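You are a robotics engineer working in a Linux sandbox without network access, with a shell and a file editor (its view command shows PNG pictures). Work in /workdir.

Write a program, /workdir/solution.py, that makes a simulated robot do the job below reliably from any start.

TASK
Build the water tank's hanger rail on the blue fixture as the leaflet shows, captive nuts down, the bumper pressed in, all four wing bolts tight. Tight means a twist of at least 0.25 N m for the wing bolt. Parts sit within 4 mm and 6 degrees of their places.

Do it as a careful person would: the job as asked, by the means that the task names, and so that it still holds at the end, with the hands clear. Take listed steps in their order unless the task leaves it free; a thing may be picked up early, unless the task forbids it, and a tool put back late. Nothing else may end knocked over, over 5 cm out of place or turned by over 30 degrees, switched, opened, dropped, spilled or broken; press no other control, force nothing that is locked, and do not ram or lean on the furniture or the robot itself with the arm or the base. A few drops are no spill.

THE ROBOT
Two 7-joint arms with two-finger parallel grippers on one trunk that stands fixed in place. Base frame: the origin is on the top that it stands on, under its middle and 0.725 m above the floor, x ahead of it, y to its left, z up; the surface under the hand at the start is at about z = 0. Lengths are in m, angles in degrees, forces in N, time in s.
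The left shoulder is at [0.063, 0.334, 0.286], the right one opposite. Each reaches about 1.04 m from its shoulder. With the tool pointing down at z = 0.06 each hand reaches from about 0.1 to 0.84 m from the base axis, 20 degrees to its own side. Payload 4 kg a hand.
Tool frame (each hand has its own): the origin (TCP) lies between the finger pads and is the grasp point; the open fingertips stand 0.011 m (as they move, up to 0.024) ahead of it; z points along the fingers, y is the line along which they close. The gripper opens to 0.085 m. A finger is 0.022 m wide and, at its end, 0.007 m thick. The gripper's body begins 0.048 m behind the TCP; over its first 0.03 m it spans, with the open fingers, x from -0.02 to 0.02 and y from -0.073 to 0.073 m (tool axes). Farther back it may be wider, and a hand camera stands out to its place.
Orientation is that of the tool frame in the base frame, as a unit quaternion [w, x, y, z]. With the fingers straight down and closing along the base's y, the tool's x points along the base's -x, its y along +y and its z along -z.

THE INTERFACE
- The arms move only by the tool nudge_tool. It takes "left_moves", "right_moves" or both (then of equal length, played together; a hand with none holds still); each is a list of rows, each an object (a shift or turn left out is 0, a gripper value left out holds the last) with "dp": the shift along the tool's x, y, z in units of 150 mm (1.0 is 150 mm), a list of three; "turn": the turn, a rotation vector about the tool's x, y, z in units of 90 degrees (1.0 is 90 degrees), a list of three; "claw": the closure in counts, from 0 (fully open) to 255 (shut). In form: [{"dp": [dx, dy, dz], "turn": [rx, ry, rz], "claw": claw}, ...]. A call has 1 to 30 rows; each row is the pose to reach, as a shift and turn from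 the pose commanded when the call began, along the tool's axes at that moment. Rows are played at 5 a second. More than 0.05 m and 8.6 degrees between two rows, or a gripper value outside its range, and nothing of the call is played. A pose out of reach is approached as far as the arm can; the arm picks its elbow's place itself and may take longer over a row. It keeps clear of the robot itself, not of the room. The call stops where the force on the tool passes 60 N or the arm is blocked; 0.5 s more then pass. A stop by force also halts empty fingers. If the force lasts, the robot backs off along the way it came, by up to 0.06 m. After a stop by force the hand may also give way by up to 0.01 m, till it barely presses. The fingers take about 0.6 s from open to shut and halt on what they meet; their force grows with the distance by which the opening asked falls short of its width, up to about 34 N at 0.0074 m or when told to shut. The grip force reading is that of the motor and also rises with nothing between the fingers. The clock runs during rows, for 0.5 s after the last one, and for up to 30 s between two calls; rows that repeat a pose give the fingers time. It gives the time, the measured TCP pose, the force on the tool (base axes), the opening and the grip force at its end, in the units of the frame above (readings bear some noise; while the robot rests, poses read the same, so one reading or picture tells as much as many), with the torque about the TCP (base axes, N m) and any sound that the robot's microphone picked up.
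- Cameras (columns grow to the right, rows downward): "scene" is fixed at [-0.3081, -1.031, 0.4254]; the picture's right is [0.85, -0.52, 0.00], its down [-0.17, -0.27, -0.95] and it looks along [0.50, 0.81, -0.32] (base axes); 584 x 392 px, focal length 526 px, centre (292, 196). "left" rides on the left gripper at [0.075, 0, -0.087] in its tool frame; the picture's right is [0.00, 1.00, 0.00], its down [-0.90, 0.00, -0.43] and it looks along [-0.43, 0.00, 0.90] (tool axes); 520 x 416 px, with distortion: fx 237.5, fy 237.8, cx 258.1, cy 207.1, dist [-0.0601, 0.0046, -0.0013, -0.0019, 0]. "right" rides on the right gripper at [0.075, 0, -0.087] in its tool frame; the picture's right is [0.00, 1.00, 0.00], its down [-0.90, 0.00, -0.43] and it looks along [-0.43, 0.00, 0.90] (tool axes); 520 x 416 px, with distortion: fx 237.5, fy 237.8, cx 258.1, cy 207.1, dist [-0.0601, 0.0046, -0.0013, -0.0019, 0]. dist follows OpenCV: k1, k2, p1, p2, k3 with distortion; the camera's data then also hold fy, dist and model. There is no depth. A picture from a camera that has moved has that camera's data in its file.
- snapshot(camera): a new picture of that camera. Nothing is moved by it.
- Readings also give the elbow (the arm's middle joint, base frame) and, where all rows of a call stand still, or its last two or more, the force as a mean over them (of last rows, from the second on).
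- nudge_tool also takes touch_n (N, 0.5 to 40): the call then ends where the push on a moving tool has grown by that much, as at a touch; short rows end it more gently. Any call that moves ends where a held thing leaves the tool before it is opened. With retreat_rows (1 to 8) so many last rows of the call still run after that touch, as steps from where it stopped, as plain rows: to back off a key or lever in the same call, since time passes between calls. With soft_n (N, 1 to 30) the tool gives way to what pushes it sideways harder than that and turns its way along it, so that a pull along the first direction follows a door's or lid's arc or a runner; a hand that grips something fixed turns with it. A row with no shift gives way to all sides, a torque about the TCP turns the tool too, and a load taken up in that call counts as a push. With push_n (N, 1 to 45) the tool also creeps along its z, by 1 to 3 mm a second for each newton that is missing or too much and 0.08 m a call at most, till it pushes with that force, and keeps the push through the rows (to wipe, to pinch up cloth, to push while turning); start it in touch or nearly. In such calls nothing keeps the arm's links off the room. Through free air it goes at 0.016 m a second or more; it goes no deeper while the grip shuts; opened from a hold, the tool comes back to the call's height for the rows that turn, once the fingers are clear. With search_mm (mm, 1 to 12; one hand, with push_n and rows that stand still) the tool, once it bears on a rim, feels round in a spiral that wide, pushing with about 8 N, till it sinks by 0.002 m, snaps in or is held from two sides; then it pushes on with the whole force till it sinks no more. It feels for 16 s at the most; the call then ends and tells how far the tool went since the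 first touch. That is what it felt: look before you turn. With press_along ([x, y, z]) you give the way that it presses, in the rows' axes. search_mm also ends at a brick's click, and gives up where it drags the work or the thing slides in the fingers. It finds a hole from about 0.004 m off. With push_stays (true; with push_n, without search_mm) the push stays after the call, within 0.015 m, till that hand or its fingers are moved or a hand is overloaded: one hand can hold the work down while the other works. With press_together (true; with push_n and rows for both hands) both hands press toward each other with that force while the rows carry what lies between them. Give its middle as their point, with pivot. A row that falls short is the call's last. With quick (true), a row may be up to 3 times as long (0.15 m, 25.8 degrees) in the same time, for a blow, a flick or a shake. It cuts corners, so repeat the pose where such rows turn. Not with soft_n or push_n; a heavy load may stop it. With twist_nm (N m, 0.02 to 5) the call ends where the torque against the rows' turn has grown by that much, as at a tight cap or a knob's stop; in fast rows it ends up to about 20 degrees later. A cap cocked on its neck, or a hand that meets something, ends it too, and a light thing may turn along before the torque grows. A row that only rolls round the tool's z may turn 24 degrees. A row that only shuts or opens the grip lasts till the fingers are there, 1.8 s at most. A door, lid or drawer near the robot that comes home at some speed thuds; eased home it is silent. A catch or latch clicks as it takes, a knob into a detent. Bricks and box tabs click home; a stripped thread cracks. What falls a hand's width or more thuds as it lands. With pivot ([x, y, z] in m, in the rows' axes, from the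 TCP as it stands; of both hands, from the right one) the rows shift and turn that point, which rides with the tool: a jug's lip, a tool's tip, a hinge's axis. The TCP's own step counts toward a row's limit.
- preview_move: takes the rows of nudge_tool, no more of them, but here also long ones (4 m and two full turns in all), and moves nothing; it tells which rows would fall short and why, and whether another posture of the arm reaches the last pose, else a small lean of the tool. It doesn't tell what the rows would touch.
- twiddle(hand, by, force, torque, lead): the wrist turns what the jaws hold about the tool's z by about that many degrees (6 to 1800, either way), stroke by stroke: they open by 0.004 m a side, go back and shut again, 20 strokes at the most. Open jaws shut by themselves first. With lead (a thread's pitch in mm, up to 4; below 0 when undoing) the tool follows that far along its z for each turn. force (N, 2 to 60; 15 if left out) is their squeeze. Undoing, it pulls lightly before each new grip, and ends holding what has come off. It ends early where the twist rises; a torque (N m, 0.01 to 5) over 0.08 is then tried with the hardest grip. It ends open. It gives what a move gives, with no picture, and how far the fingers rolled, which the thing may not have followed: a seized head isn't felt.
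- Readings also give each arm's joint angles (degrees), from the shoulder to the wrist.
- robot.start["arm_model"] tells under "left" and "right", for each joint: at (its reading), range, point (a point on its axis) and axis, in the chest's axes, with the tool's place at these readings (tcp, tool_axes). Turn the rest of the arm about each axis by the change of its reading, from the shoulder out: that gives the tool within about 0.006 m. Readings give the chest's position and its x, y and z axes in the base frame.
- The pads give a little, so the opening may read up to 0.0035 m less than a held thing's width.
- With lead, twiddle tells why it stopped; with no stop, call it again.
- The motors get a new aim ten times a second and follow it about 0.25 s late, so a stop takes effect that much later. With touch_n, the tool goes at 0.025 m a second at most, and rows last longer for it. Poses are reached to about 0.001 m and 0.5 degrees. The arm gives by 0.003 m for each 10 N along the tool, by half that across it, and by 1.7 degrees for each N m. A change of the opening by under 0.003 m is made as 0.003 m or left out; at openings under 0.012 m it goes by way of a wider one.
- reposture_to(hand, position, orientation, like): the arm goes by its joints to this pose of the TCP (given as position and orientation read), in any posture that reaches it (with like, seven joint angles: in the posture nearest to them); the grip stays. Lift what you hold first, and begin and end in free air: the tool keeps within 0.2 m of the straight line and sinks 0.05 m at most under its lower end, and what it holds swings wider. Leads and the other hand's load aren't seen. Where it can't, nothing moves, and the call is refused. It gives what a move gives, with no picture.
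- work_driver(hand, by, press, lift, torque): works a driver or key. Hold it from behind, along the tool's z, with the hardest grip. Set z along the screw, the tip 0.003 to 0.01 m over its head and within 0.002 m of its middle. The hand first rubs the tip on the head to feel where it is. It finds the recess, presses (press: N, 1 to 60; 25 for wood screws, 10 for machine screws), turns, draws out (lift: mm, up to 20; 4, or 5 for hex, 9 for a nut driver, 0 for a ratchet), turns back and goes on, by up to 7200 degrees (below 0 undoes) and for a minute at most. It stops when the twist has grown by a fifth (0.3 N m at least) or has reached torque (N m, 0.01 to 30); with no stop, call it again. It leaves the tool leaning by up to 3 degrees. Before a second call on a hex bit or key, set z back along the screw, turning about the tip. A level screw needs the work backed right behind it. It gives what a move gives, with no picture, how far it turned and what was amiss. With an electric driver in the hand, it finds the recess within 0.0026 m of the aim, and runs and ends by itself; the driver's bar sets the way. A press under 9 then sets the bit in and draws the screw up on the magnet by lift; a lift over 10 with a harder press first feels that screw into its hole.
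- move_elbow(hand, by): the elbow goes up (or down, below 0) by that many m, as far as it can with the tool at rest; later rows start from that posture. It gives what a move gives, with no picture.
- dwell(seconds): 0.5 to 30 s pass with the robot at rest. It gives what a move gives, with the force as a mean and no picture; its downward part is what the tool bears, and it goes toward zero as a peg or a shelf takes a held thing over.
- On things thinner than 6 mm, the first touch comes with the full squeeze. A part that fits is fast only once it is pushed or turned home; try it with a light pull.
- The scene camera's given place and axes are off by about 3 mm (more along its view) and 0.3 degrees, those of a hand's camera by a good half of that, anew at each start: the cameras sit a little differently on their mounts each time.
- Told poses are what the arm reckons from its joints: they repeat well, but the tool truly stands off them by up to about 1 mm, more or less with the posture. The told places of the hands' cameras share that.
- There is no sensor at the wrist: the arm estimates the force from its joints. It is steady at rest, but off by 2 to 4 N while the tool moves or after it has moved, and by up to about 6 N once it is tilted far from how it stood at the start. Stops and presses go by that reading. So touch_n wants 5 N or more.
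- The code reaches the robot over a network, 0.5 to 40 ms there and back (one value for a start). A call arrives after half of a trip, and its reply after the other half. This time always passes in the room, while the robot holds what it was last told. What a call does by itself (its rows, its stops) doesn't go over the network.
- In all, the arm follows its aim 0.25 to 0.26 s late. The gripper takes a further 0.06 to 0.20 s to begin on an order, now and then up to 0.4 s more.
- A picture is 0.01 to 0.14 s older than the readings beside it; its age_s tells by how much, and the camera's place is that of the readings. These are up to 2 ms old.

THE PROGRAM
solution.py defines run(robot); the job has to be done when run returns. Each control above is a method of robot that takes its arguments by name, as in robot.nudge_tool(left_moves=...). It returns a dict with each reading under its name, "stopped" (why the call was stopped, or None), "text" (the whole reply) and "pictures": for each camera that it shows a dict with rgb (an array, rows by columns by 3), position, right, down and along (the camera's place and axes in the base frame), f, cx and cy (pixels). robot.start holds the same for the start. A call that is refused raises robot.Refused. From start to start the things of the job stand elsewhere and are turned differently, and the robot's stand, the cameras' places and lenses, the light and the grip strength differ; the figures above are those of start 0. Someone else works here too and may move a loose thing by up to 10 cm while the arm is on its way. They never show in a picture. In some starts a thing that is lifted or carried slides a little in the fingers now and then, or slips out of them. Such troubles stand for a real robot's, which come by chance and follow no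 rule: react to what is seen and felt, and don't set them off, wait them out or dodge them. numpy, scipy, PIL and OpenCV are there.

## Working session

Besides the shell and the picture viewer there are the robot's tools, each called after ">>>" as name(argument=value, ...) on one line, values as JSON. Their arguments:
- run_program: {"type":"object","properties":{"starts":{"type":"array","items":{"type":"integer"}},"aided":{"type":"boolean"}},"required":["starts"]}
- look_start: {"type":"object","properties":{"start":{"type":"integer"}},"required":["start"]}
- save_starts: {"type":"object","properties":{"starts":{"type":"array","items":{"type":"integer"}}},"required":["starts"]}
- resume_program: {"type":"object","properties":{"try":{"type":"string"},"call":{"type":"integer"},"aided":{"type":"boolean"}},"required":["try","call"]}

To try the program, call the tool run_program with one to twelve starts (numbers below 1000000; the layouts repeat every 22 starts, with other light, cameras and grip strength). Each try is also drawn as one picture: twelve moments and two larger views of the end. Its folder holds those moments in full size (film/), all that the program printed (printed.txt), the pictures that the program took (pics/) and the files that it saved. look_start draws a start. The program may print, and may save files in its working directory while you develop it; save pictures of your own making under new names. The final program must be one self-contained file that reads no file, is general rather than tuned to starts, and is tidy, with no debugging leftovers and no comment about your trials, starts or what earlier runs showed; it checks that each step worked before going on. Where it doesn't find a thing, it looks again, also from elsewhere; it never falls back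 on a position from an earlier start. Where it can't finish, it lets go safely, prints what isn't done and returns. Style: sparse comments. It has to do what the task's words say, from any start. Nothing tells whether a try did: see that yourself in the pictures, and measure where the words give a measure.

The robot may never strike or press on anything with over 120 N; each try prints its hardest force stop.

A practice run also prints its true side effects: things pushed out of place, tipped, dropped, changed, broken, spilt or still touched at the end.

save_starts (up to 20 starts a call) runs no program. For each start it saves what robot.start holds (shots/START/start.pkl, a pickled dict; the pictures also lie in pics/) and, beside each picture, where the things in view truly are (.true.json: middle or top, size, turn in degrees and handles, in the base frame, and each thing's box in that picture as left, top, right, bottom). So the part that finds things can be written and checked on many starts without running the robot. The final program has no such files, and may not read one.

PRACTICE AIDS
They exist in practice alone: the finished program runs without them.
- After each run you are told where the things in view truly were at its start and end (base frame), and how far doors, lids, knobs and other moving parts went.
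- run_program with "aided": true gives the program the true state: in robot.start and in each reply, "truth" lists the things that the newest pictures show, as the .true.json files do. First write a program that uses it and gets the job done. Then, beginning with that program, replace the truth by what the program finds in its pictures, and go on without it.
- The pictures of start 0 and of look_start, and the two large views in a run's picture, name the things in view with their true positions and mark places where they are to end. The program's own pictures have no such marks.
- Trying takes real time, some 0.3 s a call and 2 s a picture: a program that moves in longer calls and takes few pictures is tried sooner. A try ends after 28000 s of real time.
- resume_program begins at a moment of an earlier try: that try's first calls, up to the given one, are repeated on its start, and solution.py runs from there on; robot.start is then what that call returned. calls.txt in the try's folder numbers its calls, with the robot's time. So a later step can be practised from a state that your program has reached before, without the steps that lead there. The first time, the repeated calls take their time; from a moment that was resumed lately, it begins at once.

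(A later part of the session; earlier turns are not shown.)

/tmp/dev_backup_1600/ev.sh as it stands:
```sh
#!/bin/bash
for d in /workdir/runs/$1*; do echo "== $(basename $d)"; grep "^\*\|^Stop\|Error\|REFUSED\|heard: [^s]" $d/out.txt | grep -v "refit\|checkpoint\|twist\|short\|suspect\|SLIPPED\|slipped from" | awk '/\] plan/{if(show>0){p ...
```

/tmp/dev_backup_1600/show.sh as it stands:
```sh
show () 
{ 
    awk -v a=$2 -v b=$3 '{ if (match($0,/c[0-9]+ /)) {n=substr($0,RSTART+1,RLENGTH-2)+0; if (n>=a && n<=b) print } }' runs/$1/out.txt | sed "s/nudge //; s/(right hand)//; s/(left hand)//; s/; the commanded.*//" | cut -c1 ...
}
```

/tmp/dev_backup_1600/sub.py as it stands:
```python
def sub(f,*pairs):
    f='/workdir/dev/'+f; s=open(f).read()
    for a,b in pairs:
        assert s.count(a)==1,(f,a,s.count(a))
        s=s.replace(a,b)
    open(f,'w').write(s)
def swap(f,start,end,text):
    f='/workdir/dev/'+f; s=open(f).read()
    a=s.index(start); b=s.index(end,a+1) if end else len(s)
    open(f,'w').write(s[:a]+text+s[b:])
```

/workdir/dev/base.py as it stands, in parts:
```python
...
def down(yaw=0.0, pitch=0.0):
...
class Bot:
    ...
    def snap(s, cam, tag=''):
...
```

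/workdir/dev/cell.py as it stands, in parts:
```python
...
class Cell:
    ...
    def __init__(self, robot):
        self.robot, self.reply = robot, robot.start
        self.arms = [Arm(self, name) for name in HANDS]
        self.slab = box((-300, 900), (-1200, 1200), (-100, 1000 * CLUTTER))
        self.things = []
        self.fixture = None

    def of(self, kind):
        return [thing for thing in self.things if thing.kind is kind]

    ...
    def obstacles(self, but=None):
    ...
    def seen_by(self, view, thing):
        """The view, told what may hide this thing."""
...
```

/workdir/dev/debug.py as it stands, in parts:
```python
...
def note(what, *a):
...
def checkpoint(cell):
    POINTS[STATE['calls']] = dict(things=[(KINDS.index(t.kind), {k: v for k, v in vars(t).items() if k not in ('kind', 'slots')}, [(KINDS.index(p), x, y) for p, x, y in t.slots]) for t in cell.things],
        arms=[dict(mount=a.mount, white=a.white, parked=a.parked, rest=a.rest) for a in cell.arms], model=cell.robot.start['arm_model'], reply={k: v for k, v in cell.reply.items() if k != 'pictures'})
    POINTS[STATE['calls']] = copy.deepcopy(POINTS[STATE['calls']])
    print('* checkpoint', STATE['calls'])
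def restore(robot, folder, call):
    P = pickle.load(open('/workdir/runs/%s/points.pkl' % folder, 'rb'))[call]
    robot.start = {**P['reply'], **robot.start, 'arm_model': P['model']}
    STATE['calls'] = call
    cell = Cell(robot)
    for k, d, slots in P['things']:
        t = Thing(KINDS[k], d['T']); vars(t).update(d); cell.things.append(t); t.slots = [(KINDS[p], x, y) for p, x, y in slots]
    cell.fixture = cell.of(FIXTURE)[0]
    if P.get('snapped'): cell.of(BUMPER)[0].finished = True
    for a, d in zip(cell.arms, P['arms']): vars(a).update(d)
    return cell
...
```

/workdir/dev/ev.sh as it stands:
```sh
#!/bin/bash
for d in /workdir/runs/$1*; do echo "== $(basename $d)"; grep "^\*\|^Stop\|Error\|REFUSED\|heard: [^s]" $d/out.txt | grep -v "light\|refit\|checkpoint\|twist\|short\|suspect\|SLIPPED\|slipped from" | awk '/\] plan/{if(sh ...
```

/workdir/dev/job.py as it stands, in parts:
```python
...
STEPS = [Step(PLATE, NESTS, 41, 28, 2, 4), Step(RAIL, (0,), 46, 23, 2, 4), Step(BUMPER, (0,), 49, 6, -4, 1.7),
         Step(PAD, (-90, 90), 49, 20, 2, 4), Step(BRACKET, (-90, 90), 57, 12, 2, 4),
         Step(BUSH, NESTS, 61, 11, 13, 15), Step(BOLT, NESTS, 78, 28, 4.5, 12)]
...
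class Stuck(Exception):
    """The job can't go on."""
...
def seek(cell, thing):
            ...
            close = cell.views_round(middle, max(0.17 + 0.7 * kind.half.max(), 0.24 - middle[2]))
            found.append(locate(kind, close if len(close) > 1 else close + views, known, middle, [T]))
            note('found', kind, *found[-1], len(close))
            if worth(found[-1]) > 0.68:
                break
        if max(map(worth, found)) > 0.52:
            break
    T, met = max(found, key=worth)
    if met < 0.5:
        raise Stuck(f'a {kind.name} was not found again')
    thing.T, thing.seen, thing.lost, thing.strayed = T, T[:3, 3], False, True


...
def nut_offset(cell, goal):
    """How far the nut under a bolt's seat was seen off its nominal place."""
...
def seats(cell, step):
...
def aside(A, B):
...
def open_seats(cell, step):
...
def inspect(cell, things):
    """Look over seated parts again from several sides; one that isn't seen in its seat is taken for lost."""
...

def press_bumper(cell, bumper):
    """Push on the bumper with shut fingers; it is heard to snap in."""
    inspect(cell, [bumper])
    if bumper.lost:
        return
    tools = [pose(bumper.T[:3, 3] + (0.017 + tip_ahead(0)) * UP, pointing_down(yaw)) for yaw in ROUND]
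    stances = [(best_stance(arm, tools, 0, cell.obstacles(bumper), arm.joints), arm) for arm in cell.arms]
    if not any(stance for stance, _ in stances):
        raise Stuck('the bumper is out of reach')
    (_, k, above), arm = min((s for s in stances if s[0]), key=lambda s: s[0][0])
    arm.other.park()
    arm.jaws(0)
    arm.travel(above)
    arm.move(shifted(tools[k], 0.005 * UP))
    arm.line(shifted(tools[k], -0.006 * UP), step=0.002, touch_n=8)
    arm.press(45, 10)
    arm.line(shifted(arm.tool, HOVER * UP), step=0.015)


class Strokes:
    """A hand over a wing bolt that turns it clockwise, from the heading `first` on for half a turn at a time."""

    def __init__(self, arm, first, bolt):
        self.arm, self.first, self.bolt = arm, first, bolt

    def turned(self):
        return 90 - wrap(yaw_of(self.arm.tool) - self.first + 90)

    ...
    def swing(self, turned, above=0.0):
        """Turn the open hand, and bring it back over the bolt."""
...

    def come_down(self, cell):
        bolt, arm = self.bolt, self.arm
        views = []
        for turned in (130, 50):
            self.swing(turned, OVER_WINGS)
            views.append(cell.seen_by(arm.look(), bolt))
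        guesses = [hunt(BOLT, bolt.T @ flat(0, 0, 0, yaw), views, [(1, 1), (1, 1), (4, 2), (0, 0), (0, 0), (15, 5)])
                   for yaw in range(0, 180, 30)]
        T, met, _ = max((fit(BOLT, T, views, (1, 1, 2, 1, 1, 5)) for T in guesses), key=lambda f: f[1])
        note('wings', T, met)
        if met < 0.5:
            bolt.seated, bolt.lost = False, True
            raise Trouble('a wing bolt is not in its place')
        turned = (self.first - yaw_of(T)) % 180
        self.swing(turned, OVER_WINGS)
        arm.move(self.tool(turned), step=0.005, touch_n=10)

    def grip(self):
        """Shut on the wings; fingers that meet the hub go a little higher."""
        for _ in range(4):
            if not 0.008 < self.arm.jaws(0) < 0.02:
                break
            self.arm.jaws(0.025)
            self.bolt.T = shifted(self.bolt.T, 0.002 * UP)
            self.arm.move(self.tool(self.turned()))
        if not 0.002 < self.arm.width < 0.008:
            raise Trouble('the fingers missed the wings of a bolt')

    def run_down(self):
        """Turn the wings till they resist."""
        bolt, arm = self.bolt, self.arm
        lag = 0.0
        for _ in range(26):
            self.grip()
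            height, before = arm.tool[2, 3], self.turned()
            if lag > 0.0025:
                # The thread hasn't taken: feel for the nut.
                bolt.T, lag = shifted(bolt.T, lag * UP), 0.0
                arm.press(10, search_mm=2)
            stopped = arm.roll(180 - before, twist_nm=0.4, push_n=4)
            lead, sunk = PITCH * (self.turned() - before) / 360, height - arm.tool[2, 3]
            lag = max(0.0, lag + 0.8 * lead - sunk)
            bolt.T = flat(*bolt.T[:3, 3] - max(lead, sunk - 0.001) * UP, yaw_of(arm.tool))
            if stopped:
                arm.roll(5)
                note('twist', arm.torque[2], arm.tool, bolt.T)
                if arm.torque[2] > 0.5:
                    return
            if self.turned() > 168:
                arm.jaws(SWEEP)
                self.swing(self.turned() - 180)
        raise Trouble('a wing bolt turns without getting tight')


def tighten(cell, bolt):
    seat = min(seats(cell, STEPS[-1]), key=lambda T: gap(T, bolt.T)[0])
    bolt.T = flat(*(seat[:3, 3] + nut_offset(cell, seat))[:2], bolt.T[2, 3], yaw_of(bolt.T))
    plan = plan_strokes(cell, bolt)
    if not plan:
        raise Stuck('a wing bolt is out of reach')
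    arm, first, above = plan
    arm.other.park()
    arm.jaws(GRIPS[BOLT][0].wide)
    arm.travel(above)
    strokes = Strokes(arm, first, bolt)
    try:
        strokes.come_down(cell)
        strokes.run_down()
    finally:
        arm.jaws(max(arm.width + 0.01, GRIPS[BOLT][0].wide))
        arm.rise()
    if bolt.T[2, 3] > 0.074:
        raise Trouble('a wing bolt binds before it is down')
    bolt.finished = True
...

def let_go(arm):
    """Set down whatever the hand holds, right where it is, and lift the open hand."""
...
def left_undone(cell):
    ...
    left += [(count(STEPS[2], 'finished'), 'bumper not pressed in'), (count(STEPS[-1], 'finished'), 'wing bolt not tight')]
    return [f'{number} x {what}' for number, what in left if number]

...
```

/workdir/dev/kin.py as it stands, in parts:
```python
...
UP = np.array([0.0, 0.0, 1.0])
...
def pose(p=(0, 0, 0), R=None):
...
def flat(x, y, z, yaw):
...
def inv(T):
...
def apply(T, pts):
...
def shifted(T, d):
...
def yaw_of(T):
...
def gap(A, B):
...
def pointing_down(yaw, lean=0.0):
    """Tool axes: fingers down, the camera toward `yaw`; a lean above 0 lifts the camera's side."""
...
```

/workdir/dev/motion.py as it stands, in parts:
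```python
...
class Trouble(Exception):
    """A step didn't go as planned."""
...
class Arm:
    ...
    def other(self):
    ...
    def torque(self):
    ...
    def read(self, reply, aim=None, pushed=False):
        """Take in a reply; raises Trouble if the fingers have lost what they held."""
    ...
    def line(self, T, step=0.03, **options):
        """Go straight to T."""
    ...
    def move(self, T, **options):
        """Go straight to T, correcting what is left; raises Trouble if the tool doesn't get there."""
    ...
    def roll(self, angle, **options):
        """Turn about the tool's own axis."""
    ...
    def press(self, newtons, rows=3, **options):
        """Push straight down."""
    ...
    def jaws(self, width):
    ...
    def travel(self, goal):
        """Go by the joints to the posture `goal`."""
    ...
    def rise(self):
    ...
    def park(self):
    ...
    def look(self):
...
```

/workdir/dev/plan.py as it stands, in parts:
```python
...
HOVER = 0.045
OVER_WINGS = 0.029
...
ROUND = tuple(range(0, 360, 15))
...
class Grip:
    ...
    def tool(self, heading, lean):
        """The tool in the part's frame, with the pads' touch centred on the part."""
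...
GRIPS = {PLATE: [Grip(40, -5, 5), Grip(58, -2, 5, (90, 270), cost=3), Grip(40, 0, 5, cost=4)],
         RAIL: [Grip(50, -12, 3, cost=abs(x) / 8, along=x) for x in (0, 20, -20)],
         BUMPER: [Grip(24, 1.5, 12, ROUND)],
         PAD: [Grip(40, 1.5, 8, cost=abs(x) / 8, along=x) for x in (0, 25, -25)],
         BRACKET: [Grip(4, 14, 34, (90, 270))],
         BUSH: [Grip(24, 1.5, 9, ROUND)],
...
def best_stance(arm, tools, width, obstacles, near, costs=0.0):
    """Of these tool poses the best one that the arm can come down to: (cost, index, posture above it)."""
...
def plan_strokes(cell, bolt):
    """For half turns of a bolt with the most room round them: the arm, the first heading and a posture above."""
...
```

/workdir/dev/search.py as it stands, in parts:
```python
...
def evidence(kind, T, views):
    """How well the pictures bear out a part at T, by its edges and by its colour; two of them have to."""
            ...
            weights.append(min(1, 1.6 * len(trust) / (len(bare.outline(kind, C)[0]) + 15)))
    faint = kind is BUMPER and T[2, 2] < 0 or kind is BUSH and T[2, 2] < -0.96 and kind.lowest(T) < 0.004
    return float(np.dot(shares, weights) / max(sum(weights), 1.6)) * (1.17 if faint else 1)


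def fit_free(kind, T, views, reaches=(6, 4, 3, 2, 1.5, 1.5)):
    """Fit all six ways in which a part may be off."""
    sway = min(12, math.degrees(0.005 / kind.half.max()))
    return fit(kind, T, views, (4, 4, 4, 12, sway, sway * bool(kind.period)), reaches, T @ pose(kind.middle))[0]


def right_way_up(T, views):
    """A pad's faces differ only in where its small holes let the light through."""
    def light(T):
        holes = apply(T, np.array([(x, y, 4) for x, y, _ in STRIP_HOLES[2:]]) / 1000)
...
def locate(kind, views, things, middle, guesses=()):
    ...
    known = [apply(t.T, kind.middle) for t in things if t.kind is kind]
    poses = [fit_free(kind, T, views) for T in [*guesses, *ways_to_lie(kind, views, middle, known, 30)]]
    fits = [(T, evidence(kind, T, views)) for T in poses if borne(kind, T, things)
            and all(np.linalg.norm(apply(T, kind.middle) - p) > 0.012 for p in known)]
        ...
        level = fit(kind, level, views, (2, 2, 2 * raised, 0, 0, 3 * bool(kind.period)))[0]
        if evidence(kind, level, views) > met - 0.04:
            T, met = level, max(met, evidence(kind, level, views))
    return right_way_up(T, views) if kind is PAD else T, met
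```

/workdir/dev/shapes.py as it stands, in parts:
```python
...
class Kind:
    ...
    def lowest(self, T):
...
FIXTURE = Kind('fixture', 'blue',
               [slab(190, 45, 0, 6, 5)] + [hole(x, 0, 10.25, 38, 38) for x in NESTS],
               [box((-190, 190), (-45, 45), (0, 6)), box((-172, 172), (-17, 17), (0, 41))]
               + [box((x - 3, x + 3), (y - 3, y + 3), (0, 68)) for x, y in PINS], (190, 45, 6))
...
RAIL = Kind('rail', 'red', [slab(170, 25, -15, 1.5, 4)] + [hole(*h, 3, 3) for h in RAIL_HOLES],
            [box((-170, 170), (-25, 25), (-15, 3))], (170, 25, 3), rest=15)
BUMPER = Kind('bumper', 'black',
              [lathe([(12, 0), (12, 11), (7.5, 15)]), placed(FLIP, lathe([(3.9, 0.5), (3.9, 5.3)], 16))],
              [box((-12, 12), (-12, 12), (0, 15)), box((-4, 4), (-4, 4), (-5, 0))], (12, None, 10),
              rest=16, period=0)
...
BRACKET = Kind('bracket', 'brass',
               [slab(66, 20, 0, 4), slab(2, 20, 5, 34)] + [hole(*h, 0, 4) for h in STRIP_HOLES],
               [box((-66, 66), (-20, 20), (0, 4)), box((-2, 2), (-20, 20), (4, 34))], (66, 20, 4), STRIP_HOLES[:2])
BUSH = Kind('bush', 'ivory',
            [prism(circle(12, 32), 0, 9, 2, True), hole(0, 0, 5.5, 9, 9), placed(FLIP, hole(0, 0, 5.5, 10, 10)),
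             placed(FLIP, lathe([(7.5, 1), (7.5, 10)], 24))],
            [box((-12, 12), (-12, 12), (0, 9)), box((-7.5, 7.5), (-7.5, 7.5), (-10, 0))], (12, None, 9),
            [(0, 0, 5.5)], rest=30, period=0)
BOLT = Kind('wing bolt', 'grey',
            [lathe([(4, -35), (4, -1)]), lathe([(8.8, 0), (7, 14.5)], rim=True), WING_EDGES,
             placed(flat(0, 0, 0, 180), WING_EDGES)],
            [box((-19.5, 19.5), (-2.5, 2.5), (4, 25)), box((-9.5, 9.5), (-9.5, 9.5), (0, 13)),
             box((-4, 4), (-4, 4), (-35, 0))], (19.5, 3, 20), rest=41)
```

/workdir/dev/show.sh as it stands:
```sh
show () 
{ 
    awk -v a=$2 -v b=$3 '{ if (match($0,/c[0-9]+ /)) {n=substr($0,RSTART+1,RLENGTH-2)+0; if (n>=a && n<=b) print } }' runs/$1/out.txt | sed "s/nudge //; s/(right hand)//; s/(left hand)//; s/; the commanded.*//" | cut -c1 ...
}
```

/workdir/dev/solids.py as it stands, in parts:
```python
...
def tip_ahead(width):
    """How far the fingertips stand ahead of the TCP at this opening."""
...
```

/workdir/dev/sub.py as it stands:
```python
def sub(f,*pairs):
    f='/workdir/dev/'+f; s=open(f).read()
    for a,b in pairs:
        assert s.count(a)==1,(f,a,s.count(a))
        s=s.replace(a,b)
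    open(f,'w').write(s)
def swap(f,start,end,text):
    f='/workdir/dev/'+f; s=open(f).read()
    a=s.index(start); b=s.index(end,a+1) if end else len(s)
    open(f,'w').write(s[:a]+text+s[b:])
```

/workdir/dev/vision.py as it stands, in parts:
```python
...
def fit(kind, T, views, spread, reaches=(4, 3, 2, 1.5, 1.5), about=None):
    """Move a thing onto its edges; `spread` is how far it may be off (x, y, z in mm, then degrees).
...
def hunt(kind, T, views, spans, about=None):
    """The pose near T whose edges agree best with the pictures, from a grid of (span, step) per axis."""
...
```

View /tmp/a.png

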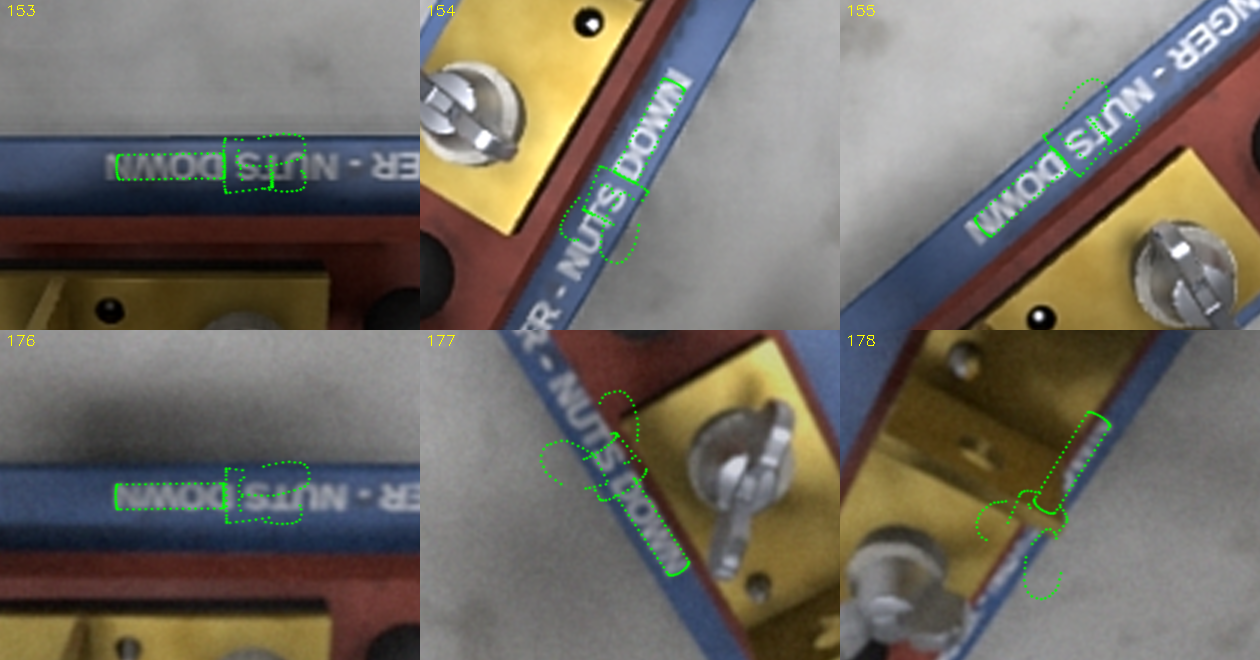

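```bash
cd /workdir; grep -n "rail" runs/046_start122/out.txt | cut -c1-170 | head -12; cat dev/off.py; cat dev/plan.py | sed -n 1,120p
```

```text
150:* [c167 p35] plan rail right lean 0 grip 50 from (344.6 246.4 15.0|81.9 t0.0) to (209.7 215.2 46.0|90.0 t0.0) cost 0.8
156:* [c173 p36] refit rail (344.6 245.4 15.0|81.8 t0.0) d(-0.0 -1.0 0.0|0.0 0.0 -0.1) met 0.09 n169 truth-est[17.4 -42.4 0.0 y0 t0]
157:* [c173 p36] TROUBLE a rail is not where it should be
166:* [c186 p39] suspect rail (373.9 170.8 16.1|81.4 t0.5) met 0.98 views 3 truth-est[0.1 0.2 -1.1 y-0 t0]
171:* [c196 p42] found rail (374.0 170.6 3.0|81.4 t180.0) met 1.00 views 3 truth-est[0.0 0.4 -0.0 y-0 t0]
175:* [c198 p42] plan rail left lean 0 grip 50 from (374.0 170.6 3.0|81.4 t180.0) to (370.0 -154.9 388.3|-90.0 t75.0) cost 0.5
176:* [c198 p42] relay rail right lean -12 grip 50 from (374.0 170.6 3.0|81.4 t180.0) to (209.7 215.2 46.0|-90.0 t0.0) cost 1.6
180:* [c202 p43] refit rail (374.1 170.6 3.1|81.5 t179.9) d(0.2 -0.0 0.1|-0.1 0.0 0.1) met 1.00 n74 truth-est[-0.1 0.4 -0.1 y-1 t0]
199:* [c218 p44] refit rail (369.8 -154.4 388.6|-88.8 t75.5) d(0.0 0.3 0.8|0.5 -0.1 0.2) met 0.43 n149 truth-est[-0.7 -0.4 -1.1 y-0 t105]
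207:* [c225 p44] TROUBLE a rail is not where it should be
214:* [c236 p47] suspect rail (374.1 170.7 3.0|81.1 t180.0) met 1.00 views 3 truth-est[-0.1 0.3 -0.0 y-0 t0]
219:* [c246 p50] found rail (374.4 170.9 3.0|81.2 t180.0) met 1.00 views 3 truth-est[-0.4 0.1 -0.0 y-0 t0]
"""offline planning harness: cell = at(run, call)"""
exec(open('/workdir/solution.py').read().split('\nRESUME=')[0].split("\n_put = put")[0])
class R:
    start = {}
    class Refused(Exception): pass
def at(run, call=-1):
    P = pickle.load(open(f'/workdir/runs/{run}/points.pkl','rb'))
    if call < 0: call = sorted(P)[call]
    r = R(); r.start = {}
    return restore(r, run, call)
print = _print


# ---------------------------------------------------------------- planning

CLUTTER = 0.105
HOVER = 0.045
OVER_WINGS = 0.029
SWEEP = 0.048
LEANS = (0, 12, -12, 22, -22, 30, -30, 37, -37, 44, -44, 52, -52, 60, -60)
ROUND = tuple(range(0, 360, 15))


class Thing:
    def __init__(self, kind, T):
        self.kind, self.T, self.seen = kind, T, T[:3, 3]
        self.seated = self.finished = self.lost = self.strayed = self.trusted = False
        self.slots, self.failed, self.misses = [], [], []

    @property
    def middle(self):
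        return apply(self.T, self.kind.middle)

    @property
    def boxes(self):
        return [] if self.lost else moved(self.T, self.kind.boxes)


class Grip:
    """A way to hold a part: across `width`, between two heights of it (mm), the camera toward a heading.

    The heights count in `frame`; fingers that come from the side pass the middle by `deep`.
    """

    def __init__(self, width, low, high, headings=(0, 180), cost=0.0, along=0.0, frame=np.eye(4), deep=0.0):
        self.width, self.low, self.high, self.along = width / 1000, low / 1000, high / 1000, along / 1000
        self.headings, self.cost, self.frame, self.deep = headings, cost, frame, deep / 1000
        self.wide, self.loose = self.width + 0.016, max(0.014, self.width + 0.009)

    def tool(self, heading, lean):
        """The tool in the part's frame, with the pads' touch centred on the part."""
        R = pointing_down(heading, lean)
        x, z = np.meshgrid(np.linspace(-0.011, 0.011, 23), tip_ahead(self.width) - np.linspace(0, 0.037, 38))
        pad = np.c_[x.ravel(), np.zeros(x.size), z.ravel()] @ R.T
        lift = self.low - pad[:, 2].min()
        touch = pad[pad[:, 2] + lift <= self.high].mean(0)
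        if abs(lean) > 60:
            ahead = R[:, 2] * (1, 1, 0) / np.linalg.norm(R[:2, 2])
            touch += ahead * (((pad - touch) @ ahead).max() - self.deep)
        return self.frame @ pose((self.along - touch[0], -touch[1], lift), R)


GRIPS = {PLATE: [Grip(40, -5, 5), Grip(58, -2, 5, (90, 270), cost=3), Grip(40, 0, 5, cost=4)],
         RAIL: [Grip(50, -12, 3, cost=abs(x) / 8, along=x) for x in (0, 20, -20)],
         BUMPER: [Grip(24, 1.5, 12, ROUND)],
         PAD: [Grip(40, 1.5, 8, cost=abs(x) / 8, along=x) for x in (0, 25, -25)],
         BRACKET: [Grip(4, 14, 34, (90, 270))],
         BUSH: [Grip(24, 1.5, 9, ROUND)],
         BOLT: [Grip(4.4, 15.5, 25)]}


def end_grips(width, low, high, reach):
    """Grips near the ends of a long part that lies upside down."""
    return [Grip(width, low, high, along=x, frame=FLIP) for x in (reach, -reach)]


# Grips for a part that lies the wrong way up; they leave room for the other hand.
UNDER_GRIPS = {PLATE: [Grip(40, -3.5, 0, frame=FLIP, deep=20), Grip(58, -3.5, 0, (90, 270), frame=FLIP, deep=12),
                       Grip(16.6, 5, 12.5, ROUND, cost=2, frame=FLIP, deep=7)],
               RAIL: end_grips(50, -1.5, 15, 55), PAD: end_grips(40, -6.5, 0, 45), BRACKET: end_grips(40, -5, 0, 45),
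               BUMPER: [Grip(8, 0.8, 5, ROUND, frame=FLIP, deep=7)],
               BUSH: [Grip(15, 1.5, 10, ROUND, frame=FLIP, deep=5)],
               BOLT: [Grip(8, 2.5, 35, ROUND, frame=FLIP, deep=4)]}

Plan = collections.namedtuple('Plan', 'thing arm grip lean hold start goal end cost')


def way_up(tool):
    """The steepest way along which open fingers come off a part."""
    way = UP - tool[2, 1] * tool[:3, 1]
    return way / np.linalg.norm(way)


def best_stance(arm, tools, width, obstacles, near, costs=0.0):
    """Of these tool poses the best one that the arm can come down to: (cost, index, posture above it)."""
    steep = np.array([T[2, 2] < -0.45 and abs(T[2, 1]) < 0.65 for T in tools])
    if not steep.any():
        return None
    q, usable = arm.postures(tools)
    usable &= steep[:, None]
    cost = (np.abs(q - near).max(2) / 150 + ramp(arm.chain.slack(q), 30, 6) + ramp(np.abs(q[..., 4]), 70, 125)
            + np.reshape(costs + np.array([6 * T[2, 1] ** 2 for T in tools]), (-1, 1)))
    if usable.any():
        usable[usable] = arm.clearance(q[usable], obstacles, width, [], alone=True) >= 0
    for k in np.argsort(np.where(usable, cost, np.inf), axis=None)[:usable.sum()]:
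        i, j = divmod(k, 2)
        top = max(0.09, 0.148 - tools[i][2, 3])
        steps = [z * way_up(tools[i]) for z in (0.01, 0.022)] + [z * UP for z in (HOVER, 0.07, top)]
        path = arm.follow(q[i, j], [shifted(tools[i], step) for step in steps])
        if path is not None and arm.clearance(path, obstacles, width, [], alone=True).min() >= 0:
            return cost[i, j], i, path[-1]
    return None


def plan_pick(thing, source, arm, grip, lean, obstacles):
    up = (source @ grip.frame)[2]
    level = math.degrees(math.atan2(up[1], up[0])) if grip.headings is ROUND and abs(up[2]) < 0.99 else 0
    holds = [grip.tool(level + heading, lean) for heading in grip.headings]
    pick = best_stance(arm, [source @ G for G in holds], grip.wide, obstacles, arm.joints)
    if not pick:
        return None
    cost = pick[0] + grip.cost + 4 * thing.failed.count((arm.name, lean))
    return Plan(thing, arm, grip, lean, holds[pick[1]], pick[2], None, None, cost)


def plan_put(pick, goal, obstacles):
    kind = pick.thing.kind
    ways = [goal @ flat(0, 0, 0, yaw) for yaw in ((0, 180) if kind.period and kind is not BOLT else ROUND)]
    put = best_stance(pick.arm, [T @ pick.hold for T in ways], pick.grip.loose, obstacles, pick.start)
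    return put and pick._replace(goal=ways[put[1]], end=put[2], cost=pick.cost + put[0] + (pick.lean / 20) ** 2)
```

```bash
cd /workdir/dev; sed -n '/^def plan_strokes/,/^$/p' plan.py; python3 - <<'E'
exec(open('/workdir/dev/sub.py').read())
sub('search.py',
('''    faint = kind is BUMPER and T[2, 2] < 0 or kind is BUSH and T[2, 2] < -0.96 and kind.lowest(T) < 0.004
    return float(np.dot(shares, weights) / max(sum(weights), 1.6)) * (1.17 if faint else 1)
''','''    return float(np.dot(shares, weights) / max(sum(weights), 1.6))


def allowance(kind, T, things):
    """A factor for outlines that are faint, or that the fixture's lettering or an upright rail meet as well."""
    if kind is BUMPER and T[2, 2] < 0 or kind is BUSH and T[2, 2] < -0.96 and kind.lowest(T) < 0.004:
        return 1.17
    fixture = next(thing for thing in things if thing.kind is FIXTURE)
    if kind is BOLT and (np.abs(apply(inv(fixture.T) @ T, kind.middle)) < (0.11, 0.05, 0.028)).all():
        return 0.78
    return 0.9 if kind is RAIL and T[2, 2] < 0 else 1
'''),
('''    poses = [fit_free(kind, T, views) for T in [*guesses''','''
    def merit(T):
        return evidence(kind, T, views) * allowance(kind, T, things)

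    poses = [fit_free(kind, T, views) for T in [*guesses'''),
('''fits = [(T, evidence(kind, T, views)) for T in poses''','''fits = [(T, merit(T)) for T in poses'''),
('''        if evidence(kind, level, views) > met - 0.04:
            T, met = level, max(met, evidence(kind, level, views))''','''        if merit(level) > met - 0.04:
            T, met = level, max(met, merit(level))'''))
sub('plan.py',('self.seated = self.finished = self.lost = self.strayed = self.trusted = False','self.seated = self.started = self.finished = self.lost = self.strayed = self.trusted = False'))
sub('cell.py',('''        self.fixture = None

''','''        self.fixture = None
        self.settled = True

'''))
swap('job.py','def press_bumper(cell, bumper):','class Strokes:','''def push_on(cell, bumper, newtons):
    """Push on the bumper with shut fingers; returns how far they stop above the top of a seated one."""
    top = np.array([*bumper.T[:2, 3], seats(cell, STEPS[2])[0][2, 3] + 0.015 + tip_ahead(0)])
    tools = [pose(top + 0.002 * UP, pointing_down(yaw)) for yaw in ROUND]
    stances = [(best_stance(arm, tools, 0, cell.obstacles(bumper), arm.joints), arm) for arm in cell.arms]
    if not any(stance for stance, _ in stances):
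        raise Stuck('the bumper is out of reach')
    (_, k, above), arm = min((s for s in stances if s[0]), key=lambda s: s[0][0])
    arm.other.park()
    arm.rise()
    arm.jaws(0)
    arm.travel(above)
    arm.move(shifted(tools[k], 0.014 * UP))
    arm.line(shifted(tools[k], -0.006 * UP), step=0.002, touch_n=8)
    arm.press(newtons, 10)
    proud = arm.tool[2, 3] - top[2]
    note('proud', proud)
    arm.line(shifted(arm.tool, HOVER * UP), step=0.015)
    return proud


def press_bumper(cell, bumper):
    """Press the bumper in; it is heard to snap."""
    inspect(cell, [bumper])
    if not bumper.lost:
        push_on(cell, bumper, 45)


def settle(cell, bumper):
    """Push the bolted parts down on the fixture, where turning a bolt may have cocked them on the pins."""
    cell.settled = push_on(cell, bumper, 25) < 0.002


''')
sub('job.py',
('''        if met < 0.5:
            bolt.seated, bolt.lost = False, True
            raise Trouble('a wing bolt is not in its place')
''','''        if met < 0.45:
            raise Trouble('a wing bolt is not in its place')
        if abs(T[2, 3] - bolt.T[2, 3]) > 0.0035:
            bolt.T = shifted(bolt.T, (T - bolt.T)[2, 3] * UP)
'''),
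('''    def run_down(self):
        """Turn the wings till they resist."""
        bolt, arm = self.bolt, self.arm
''','''    def resists(self):
        """Turn on in small steps; tells whether the wings take the full twist or pry the fingers apart."""
        for _ in range(3):
            self.arm.roll(5)
            twist = self.arm.torque[2]
            note('twist', twist, self.arm.width, self.arm.tool, self.bolt.T)
            if twist > (0.3 if self.arm.width > 0.007 else 0.5):
                return True
            if twist < 0.1:
                break
        return False

    def run_down(self, most):
        """Turn the wings till they resist, or by about `most` degrees."""
        bolt, arm = self.bolt, self.arm
'''),
('''            if stopped:
                arm.roll(5)
                note('twist', arm.torque[2], arm.tool, bolt.T)
                if arm.torque[2] > 0.5:
                    return
''','''            most -= self.turned() - before
            if most < 0 or stopped and self.resists():
                return
'''))
swap('job.py','def tighten(cell, bolt):','def let_go(arm):','''def turn_bolt(cell, bolt, most):
    seat = min(seats(cell, STEPS[-1]), key=lambda T: gap(T, bolt.T)[0])
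    bolt.T = flat(*(seat[:3, 3] + nut_offset(cell, seat))[:2], bolt.T[2, 3], yaw_of(bolt.T))
    plan = plan_strokes(cell, bolt)
    if not plan:
        raise Stuck('a wing bolt is out of reach')
    arm, first, above = plan
    arm.other.park()
    arm.jaws(GRIPS[BOLT][0].wide)
    arm.travel(above)
    strokes = Strokes(arm, first, bolt)
    try:
        strokes.come_down(cell)
        cell.settled = False
        strokes.run_down(most)
    except Trouble:
        strokes.leave()
        if cell.settled:
            bolt.seated, bolt.lost = False, True
        else:
            settle(cell, cell.of(BUMPER)[0])
        raise
    strokes.leave()


def start_thread(cell, bolt):
    turn_bolt(cell, bolt, 300)
    bolt.started = True


def tighten(cell, bolt):
    turn_bolt(cell, bolt, math.inf)
    if bolt.T[2, 3] > 0.074:
        raise Trouble('a wing bolt binds before it is down')
    bolt.finished = True


FINISHES = {BUMPER: press_bumper, BRACKET: square_up, BOLT: tighten}


def next_task(cell):
    """The first thing that is left to do in the leaflet's order: an action, its subject and the tries it gets."""
    for step in STEPS:
        if open_seats(cell, step):
            return place, step, 3 * len(step.places) + 12
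        things = sorted(cell.of(step.kind), key=lambda thing: aside(thing.T, cell.fixture.T))
        # The outer bolts are started in their nuts before the inner ones are run down.
        for thing in things[2:]:
            if step.kind is BOLT and not thing.started:
                return start_thread, thing, 5
        for thing in things:
            if step.kind in FINISHES and not thing.finished:
                return FINISHES[step.kind], thing, 5
    return None if cell.settled else (settle, cell.of(BUMPER)[0], 3)


''')
sub('job.py',('''        raise Trouble('a wing bolt turns without getting tight')
''','''        raise Trouble('a wing bolt turns without getting tight')

    def leave(self):
        self.arm.jaws(max(self.arm.width + 0.01, GRIPS[BOLT][0].wide))
        self.arm.rise()
'''),
('''    return [f'{number} x {what}' for number, what in left if number]''','''    left.append((int(not cell.settled), 'rail not down on the fixture'))
    return [f'{number} x {what}' for number, what in left if number]'''))
E
grep -n "checkpoint" ../runs/046_start121/out.txt | sed -n '18,32p' | tr '\n' ' '; cat mk.sh; sed -n '/^class Strokes/,/^def turn_bolt/p' job.py | tail -50
```

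```text
def plan_strokes(cell, bolt):
    """For half turns of a bolt with the most room round them: the arm, the first heading and a posture above."""
    grip, obstacles = GRIPS[BOLT][0], cell.obstacles(bolt)
    best = None
    for arm, yaw in itertools.product(cell.arms, ROUND):
        tools = [flat(*bolt.T[:2, 3], z, yaw - by) @ grip.tool(0, 0) for z in (0.069, 0.078 + OVER_WINGS)
                 for by in range(0, 181, 18)]
        q, usable = arm.postures(tools)
        for j in np.nonzero(usable.all(0))[0]:
            if np.abs(np.diff(q[:11, j], axis=0)).max() < 40:
                score = arm.chain.slack(q[:, j]).min() - 0.1 * np.abs(q[:, j, 6]).max()
                if (not best or score > best[0]) and arm.clearance(q[:, j], obstacles, SWEEP, [], alone=True).min() > -0.002:
                    best = score, arm, yaw, q[-6, j]
    return best and best[1:]
426:* checkpoint 399 453:* checkpoint 426 475:* checkpoint 443 498:* checkpoint 461 530:* checkpoint 490 620:* checkpoint 578 711:* checkpoint 667 798:* checkpoint 753 808:* checkpoint 762 821:* checkpoint 784 842:* checkpoint 801 855:* checkpoint 823 868:* checkpoint 832 887:* checkpoint 864 889:* checkpoint 865 #!/bin/bash
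cd /workdir; cat dev/{kin,solids,shapes,vision,search,motion,plan,cell,job,debug}.py "$@" > solution.py; python3 -c "
import solution" && rm -rf __pycache__
        for _ in range(4):
            if not 0.008 < self.arm.jaws(0) < 0.02:
                break
            self.arm.jaws(0.025)
            self.bolt.T = shifted(self.bolt.T, 0.002 * UP)
            self.arm.move(self.tool(self.turned()))
        if not 0.002 < self.arm.width < 0.008:
            raise Trouble('the fingers missed the wings of a bolt')

    def resists(self):
        """Turn on in small steps; tells whether the wings take the full twist or pry the fingers apart."""
        for _ in range(3):
            self.arm.roll(5)
            twist = self.arm.torque[2]
            note('twist', twist, self.arm.width, self.arm.tool, self.bolt.T)
            if twist > (0.3 if self.arm.width > 0.007 else 0.5):
                return True
            if twist < 0.1:
                break
        return False

    def run_down(self, most):
        """Turn the wings till they resist, or by about `most` degrees."""
        bolt, arm = self.bolt, self.arm
        lag = 0.0
        for _ in range(26):
            self.grip()
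            height, before = arm.tool[2, 3], self.turned()
            if lag > 0.0025:
                # The thread hasn't taken: feel for the nut.
                bolt.T, lag = shifted(bolt.T, lag * UP), 0.0
                arm.press(10, search_mm=2)
            stopped = arm.roll(180 - before, twist_nm=0.4, push_n=4)
            lead, sunk = PITCH * (self.turned() - before) / 360, height - arm.tool[2, 3]
            lag = max(0.0, lag + 0.8 * lead - sunk)
            bolt.T = flat(*bolt.T[:3, 3] - max(lead, sunk - 0.001) * UP, yaw_of(arm.tool))
            most -= self.turned() - before
            if most < 0 or stopped and self.resists():
                return
            if self.turned() > 168:
                arm.jaws(SWEEP)
                self.swing(self.turned() - 180)
        raise Trouble('a wing bolt turns without getting tight')

    def leave(self):
        self.arm.jaws(max(self.arm.width + 0.01, GRIPS[BOLT][0].wide))
        self.arm.rise()


def turn_bolt(cell, bolt, most):
```

```bash
cd /workdir/dev; python3 - <<'E'
exec(open('/workdir/dev/sub.py').read())
sub('debug.py',("        arms=[dict(mount","        settled=cell.settled, arms=[dict(mount"),("    if P.get('snapped'): cell.of(BUMPER)[0].finished = True\n","    cell.settled = P.get('settled', False)\n"))
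E
cat > x1.py <<'E'
RESUME=('046_start121',753)
_b = build
def build(cell):
    for t in cell.of(BOLT): t.started = True
    _b(cell)
E
./mk.sh dev/x1.py
```

```text
(no output)
```

>>> resume_program(try="046_start121", call=753, aided=true)

```text
start 121: the program ran to its end; ended at 1657 s after 84 calls; force stops 0; side effects: none; picture: runs/047_start121/film.png
truly, at the start (base frame, m): welded anchor plate middle [0.136, 0.169, 0.021], turned -67.0 degrees; welded anchor plate middle [0.171, 0.086, 0.021], turned -67.0 degrees; welded anchor plate middle [0.209, 0.2, 0.021], turned -67.0 degrees; welded anchor plate middle [0.245, 0.118, 0.021], turned -67.0 degrees; channel rail middle [0.345, -0.151, 0.009], turned -91.0 degrees; rubber pad middle [0.347, 0.122, 0.004], turned -87.0 degrees; strap bracket middle [0.341, -0.441, 0.017], turned -92.0 degrees; rubber pad middle [0.441, 0.151, 0.004], turned -88.0 degrees; strap bracket middle [0.411, -0.501, 0.017], turned -94.0 degrees; flanged bush middle [0.164, -0.455, 0.03], turned -128.0 degrees; flanged bush middle [0.131, -0.497, 0.03], turned -128.0 degrees; flanged bush middle [0.097, -0.54, 0.03], turned -128.0 degrees; flanged bush middle [0.064, -0.582, 0.03], turned -128.0 degrees; wing bolt middle [0.213, -0.493, 0.036], turned -128.0 degrees; wing bolt middle [0.18, -0.535, 0.036], turned -128.0 degrees; wing bolt middle [0.146, -0.578, 0.036], turned -128.0 degrees
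truly, at the end (base frame, m): channel rail middle [0.21, -0.186, 0.045], turned -90.0 degrees; rubber pad middle [0.209, -0.095, 0.055], turned -90.0 degrees; strap bracket middle [0.21, -0.274, 0.081], turned -90.0 degrees; rubber pad middle [0.21, -0.275, 0.06], turned -90.0 degrees; strap bracket middle [0.209, -0.095, 0.076], turned -90.0 degrees; flanged bush middle [0.209, -0.32, 0.069], turned -133.0 degrees; flanged bush middle [0.21, -0.23, 0.066], turned -68.0 degrees; flanged bush middle [0.21, -0.14, 0.064], turned -76.0 degrees; wing bolt middle [0.208, -0.32, 0.081], turned -9.0 degrees; wing bolt middle [0.211, -0.23, 0.07], turned -7.0 degrees; wing bolt middle [0.21, -0.14, 0.067], turned -53.0 degrees; rubber bumper middle [0.21, -0.185, 0.059], turned 72.0 degrees; parts board middle [0.138, -0.537, 0.015], turned -128.0 degrees; carton of tank straps middle [0.565, 0.225, 0.05], turned -92.0 degrees; parts board middle [0.33, -0.657, 0.008], turned -78.0 degrees; parts board middle [0.19, 0.143, 0.012], turned -67.0 degrees
Stopped: too many tries with a wing bolt
```

```bash
cd /workdir; . dev/show.sh; dev/ev.sh 047; show 047_start121 753 790 190
```

```text
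== 047_start121
[c761 p1] wings (212.3 -321.2 74.0|-24.6 t0.1) 0.3937
[c767 p1] proud 0.0041
[c768 p1] TROUBLE a wing bolt is not in its place
[c777 p3] wings (208.6 -318.8 84.2|179.3 t0.2) 0.3700
[c783 p3] proud 0.0042
[c784 p3] TROUBLE a wing bolt is not in its place
[c793 p5] wings (212.2 -321.1 73.8|-24.6 t0.2) 0.4249
[c799 p5] proud 0.0042
[c800 p5] TROUBLE a wing bolt is not in its place
[c809 p7] wings (212.7 -321.2 74.0|-24.4 t0.2) 0.4068
[c815 p7] proud 0.0040
[c816 p7] TROUBLE a wing bolt is not in its place
[c825 p9] wings (208.4 -318.7 83.7|179.0 t0.2) 0.4340
[c831 p9] proud 0.0040
[c832 p9] TROUBLE a wing bolt is not in its place
Stopped: too many tries with a wing bolt
  c754 t1524 l  p[212.1, -47.2, 142.5] f[0.0, 1.0, -1.0] m[-0.26, -0.36, -0.12] w20.0 g0  
  c755 t1532 repos l  p[211.0, -320.1, 147.2] f[1.0, -1.0, 0.0] m[-0.09, -0.15, -0.04] w20.0 g0  
  c756 t1534 l  p[210.2, -320.1, 146.8] f[-1.0, 1.0, 2.0] m[-0.18, -0.33, 0.01] w20.0 g0  
  c757 t1534 l  p[210.4, -320.4, 148.1] f[-0.0, 1.0, 0.0] m[-0.27, -0.38, 0.05] w20.0 g0  
  c759 t1536 l  p[211.1, -320.1, 147.9] f[0.0, 0.0, 2.0] m[-0.29, -0.22, -0.04] w20.0 g0  
  c760 t1537 l  p[211.1, -320.1, 148.0] f[0.0, 0.0, 2.0] m[-0.31, -0.2, -0.03] w20.0 g0  
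* [c761 p1] wings (212.3 -321.2 74.0|-24.6 t0.1) 0.3937
  c762 t1539 l  p[211.1, -320.1, 148.0] f[0.0, 0.0, 2.0] m[-0.33, -0.23, -0.03] w30.0 g0  
  c763 t1540 l  p[211.1, -320.1, 148.0] f[0.0, 0.0, 2.0] m[-0.31, -0.22, -0.03] w0.0 g24  
  c764 t1542 repos l  p[210.5, -184.7, 180.4] f[0.0, 1.0, -1.0] m[-0.19, -0.18, -0.07] w0.0 g24  
  c765 t1544 l  p[210.5, -185.1, 104.3] f[-1.0, 1.0, 0.0] m[-0.36, -0.33, -0.06] w0.0 g24  
  c766 t1546 l {'touch_n': 8} p[210.2, -184.6, 92.9] f[0.0, 2.0, 2.0] m[-0.32, -0.33, 0.02] w0.0 g24 STOP stopped in row 10 : the force on the tool changed by as much as was asked 
  c767 t1549 l {'push_n': 25} p[210.3, -185.0, 92.7] f[-2.0, 11.0, 24.0] m[-0.27, -0.22, 0.05] w0.0 g20  
* [c767 p1] proud 0.0041
  c768 t1550 l  p[210.0, -185.0, 124.5] f[-1.0, -0.0, -1.0] m[-0.27, -0.46, -0.09] w0.0 g25  
* [c768 p1] TROUBLE a wing bolt is not in its place
  c769 t1551 l  p[210.0, -185.0, 124.5] f[-1.0, -0.0, -1.0] m[-0.26, -0.45, -0.09] w20.0 g0  
  c770 t1552 l  p[210.6, -185.4, 142.0] f[0.0, 2.0, -1.0] m[-0.34, -0.3, -0.11] w20.0 g0  
  c771 t1556 repos l  p[211.0, -319.9, 147.0] f[-1.0, 1.0, -0.0] m[-0.22, -0.37, 0.05] w20.0 g0  
  c772 t1558 l  p[211.2, -320.0, 147.5] f[1.0, -1.0, -1.0] m[0.19, -0.29, -0.1] w20.0 g0  
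  c773 t1559 l  p[211.1, -320.0, 147.5] f[1.0, -2.0, -1.0] m[0.19, -0.27, -0.11] w20.0 g0  
  c775 t1561 l  p[210.7, -320.1, 147.9] f[1.0, 1.0, -2.0] m[-0.34, -0.17, -0.1] w20.0 g0  
  c776 t1562 l  p[210.8, -320.0, 147.9] f[1.0, 1.0, -2.0] m[-0.33, -0.17, -0.11] w20.0 g0  
* [c777 p3] wings (208.6 -318.8 84.2|179.3 t0.2) 0.3700
  c778 t1563 l  p[210.8, -320.0, 147.9] f[1.0, 1.0, -2.0] m[-0.33, -0.19, -0.11] w30.0 g0  
  c779 t1564 l  p[210.8, -320.0, 147.9] f[1.0, 1.0, -2.0] m[-0.34, -0.18, -0.11] w0.0 g24  
  c780 t1567 repos l  p[209.9, -184.3, 180.6] f[-1.0, 1.0, 0.0] m[-0.19, -0.42, 0.08] w0.0 g24  
  c781 t1568 l  p[210.3, -184.4, 104.6] f[-0.0, -0.0, 1.0] m[-0.11, -0.32, -0.05] w0.0 g24  
  c782 t1571 l {'touch_n': 8} p[210.1, -184.4, 93.0] f[-2.0, 2.0, 1.0] m[-0.21, -0.4, -0.11] w0.0 g24 STOP stopped in row 10 : the force on the tool changed by as much as was asked 
  c783 t1573 l {'push_n': 25} p[210.3, -184.8, 92.8] f[-4.0, 11.0, 24.0] m[-0.21, -0.25, -0.09] w0.0 g20  
* [c783 p3] proud 0.0042
  c784 t1575 l  p[210.1, -184.9, 123.4] f[1.0, 0.0, -1.0] m[-0.17, -0.12, -0.02] w0.0 g24  
* [c784 p3] TROUBLE a wing bolt is not in its place
  c785 t1576 l  p[210.0, -184.9, 123.2] f[1.0, 0.0, -1.0] m[-0.16, -0.1, -0.02] w20.0 g0  
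  c786 t1577 l  p[210.6, -185.2, 142.0] f[0.0, 0.0, -2.0] m[-0.01, -0.1, -0.01] w20.0 g0  
  c787 t1581 repos l  p[210.4, -319.8, 146.8] f[-1.0, 2.0, 2.0] m[-0.39, -0.49, -0.02] w20.0 g0  
  c788 t1583 l  p[210.5, -319.7, 146.8] f[-0.0, 1.0, -1.0] m[-0.31, -0.3, -0.04] w20.0 g0  
  c789 t1584 l  p[210.6, -320.1, 148.1] f[-1.0, 1.0, -1.0] m[-0.22, -0.35, -0.15] w20.0 g0  
```

```bash
cd /workdir/dev; python3 - <<'E'
exec(open('/workdir/dev/sub.py').read())
sub('plan.py',('self.seated = self.started = self.finished = self.lost = self.strayed = self.trusted = False',
 'self.seated = self.started = self.finished = False\n        self.lost = self.strayed = self.trusted = self.proud = False'))
sub('cell.py',('self.settled = True','self.settled = False'))
swap('job.py','def settle(cell, bumper):','class Strokes:','''def settle(cell, bumper):
    """Push the finished rail down on the fixture; if it stays up, the outer bolts are gone over again."""
    cell.settled = push_on(cell, bumper, 20) < 0.0022
    for bolt in cell.of(BOLT):
        if not cell.settled and aside(bolt.T, bumper.T) > 0.09:
            bolt.finished, bolt.proud = False, True


''')
swap('job.py','    def come_down(self, cell):','    def grip(self):','''    def come_down(self, cell):
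        """See how the wings stand, also if the bolt has been raised, and lower the open fingers beside them."""
        bolt, arm = self.bolt, self.arm
        views, fits = [], []
        for turned in (130, 50):
            self.swing(turned, OVER_WINGS)
            views.append(cell.seen_by(arm.look(), bolt))
        for side, rise, span in ((1, 0, 4), (2.4, 2, 10)):
            if not fits or max(fits, key=lambda f: f[1])[1] < 0.58:
                grid = [(side, 1.2), (side, 1.2), (span, 2), (0, 0), (0, 0), (15, 5)]
                guesses = [hunt(BOLT, bolt.T @ flat(0, 0, rise / 1000, yaw), views, grid) for yaw in range(0, 180, 30)]
                fits += [fit(BOLT, T, views, (1, 1, 2, 1, 1, 5)) for T in guesses]
        T, met, _ = max(fits, key=lambda f: f[1])
        note('wings', T, met, len(fits))
        if met < 0.45:
            bolt.seated, bolt.lost = False, True
            raise Trouble('a wing bolt is not in its place')
        rise = (T - bolt.T)[2, 3]
        if abs(rise) > 0.0035:
            bolt.T, bolt.proud = shifted(bolt.T, rise * UP), rise > 0
        turned = (self.first - yaw_of(T)) % 180
        self.swing(turned, OVER_WINGS)
        arm.move(self.tool(turned), step=0.005, touch_n=10)

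''')
sub('job.py',('''            if lag > 0.0025:
                # The thread hasn't taken: feel for the nut.
                bolt.T, lag = shifted(bolt.T, lag * UP), 0.0
''','''            if lag > 0.0025 or bolt.proud:
                # The bolt hasn't found its nut, or the nut its nest.
                bolt.T, bolt.proud, lag = shifted(bolt.T, lag * UP), False, 0.0
'''),
('''
    def leave(self):
        self.arm.jaws(max(self.arm.width + 0.01, GRIPS[BOLT][0].wide))
        self.arm.rise()
''',''),
('''        cell.settled = False
        strokes.run_down(most)
    except Trouble:
        strokes.leave()
        if cell.settled:
            bolt.seated, bolt.lost = False, True
        else:
            settle(cell, cell.of(BUMPER)[0])
        raise
    strokes.leave()
''','''        strokes.run_down(most)
    finally:
        arm.jaws(max(arm.width + 0.01, GRIPS[BOLT][0].wide))
        arm.rise()
'''),
('''    if bolt.T[2, 3] > 0.074:
        raise Trouble('a wing bolt binds before it is down')
''','''    bolt.proud = bolt.T[2, 3] > 0.074
    if bolt.proud:
        raise Trouble('a wing bolt binds before it is down')
'''),
('''        for thing in things:
            if step.kind in FINISHES''','''        for thing in sorted(things, key=lambda thing: thing.proud):
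            if step.kind in FINISHES'''))
E
sed -n '/^def hunt/,/^def /p' vision.py; ./mk.sh dev/x1.py
```

```text
def hunt(kind, T, views, spans, about=None):
    """The pose near T whose edges agree best with the pictures, from a grid of (span, step) per axis."""
    axes = [np.arange(-(span // step), span // step + 1) * step if span else [0.0] for span, step in spans]
    grid = np.array(list(itertools.product(*axes)))
    turns = Rotation.from_rotvec(np.radians(grid[:, 3:])).as_matrix()
    about = T if about is None else about
    inner = inv(about) @ T
    score, total = np.zeros(len(grid)), 0
    for view in views:
        C = inv(view.camera) @ about
        places, _, out = view.outline(kind, C @ inner)
        keep = slice(None, None, len(places) // 90 + 1)
        angle = 2 * np.arctan2(out[keep, 1], out[keep, 0])
        uv = view.pixels(apply(C, apply(inner, places[keep]) @ turns.transpose(0, 2, 1) + grid[:, None, :3] / 1000))
        field = view.pick(view.field, uv)
        score += ((field[..., 0] * np.cos(angle) + field[..., 1] * np.sin(angle)) * view.pick(view.clear, uv)).sum(1)
        total += len(angle)
    far = np.linalg.norm(grid / np.maximum(np.abs(grid).max(0), 1), axis=1)
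    best = np.argmax(score / max(total, 1) - 0.05 * far)
    return about @ pose(grid[best, :3] / 1000, turns[best]) @ inner


@functools.lru_cache(None)
def stencils(kind, size, yaw):
```

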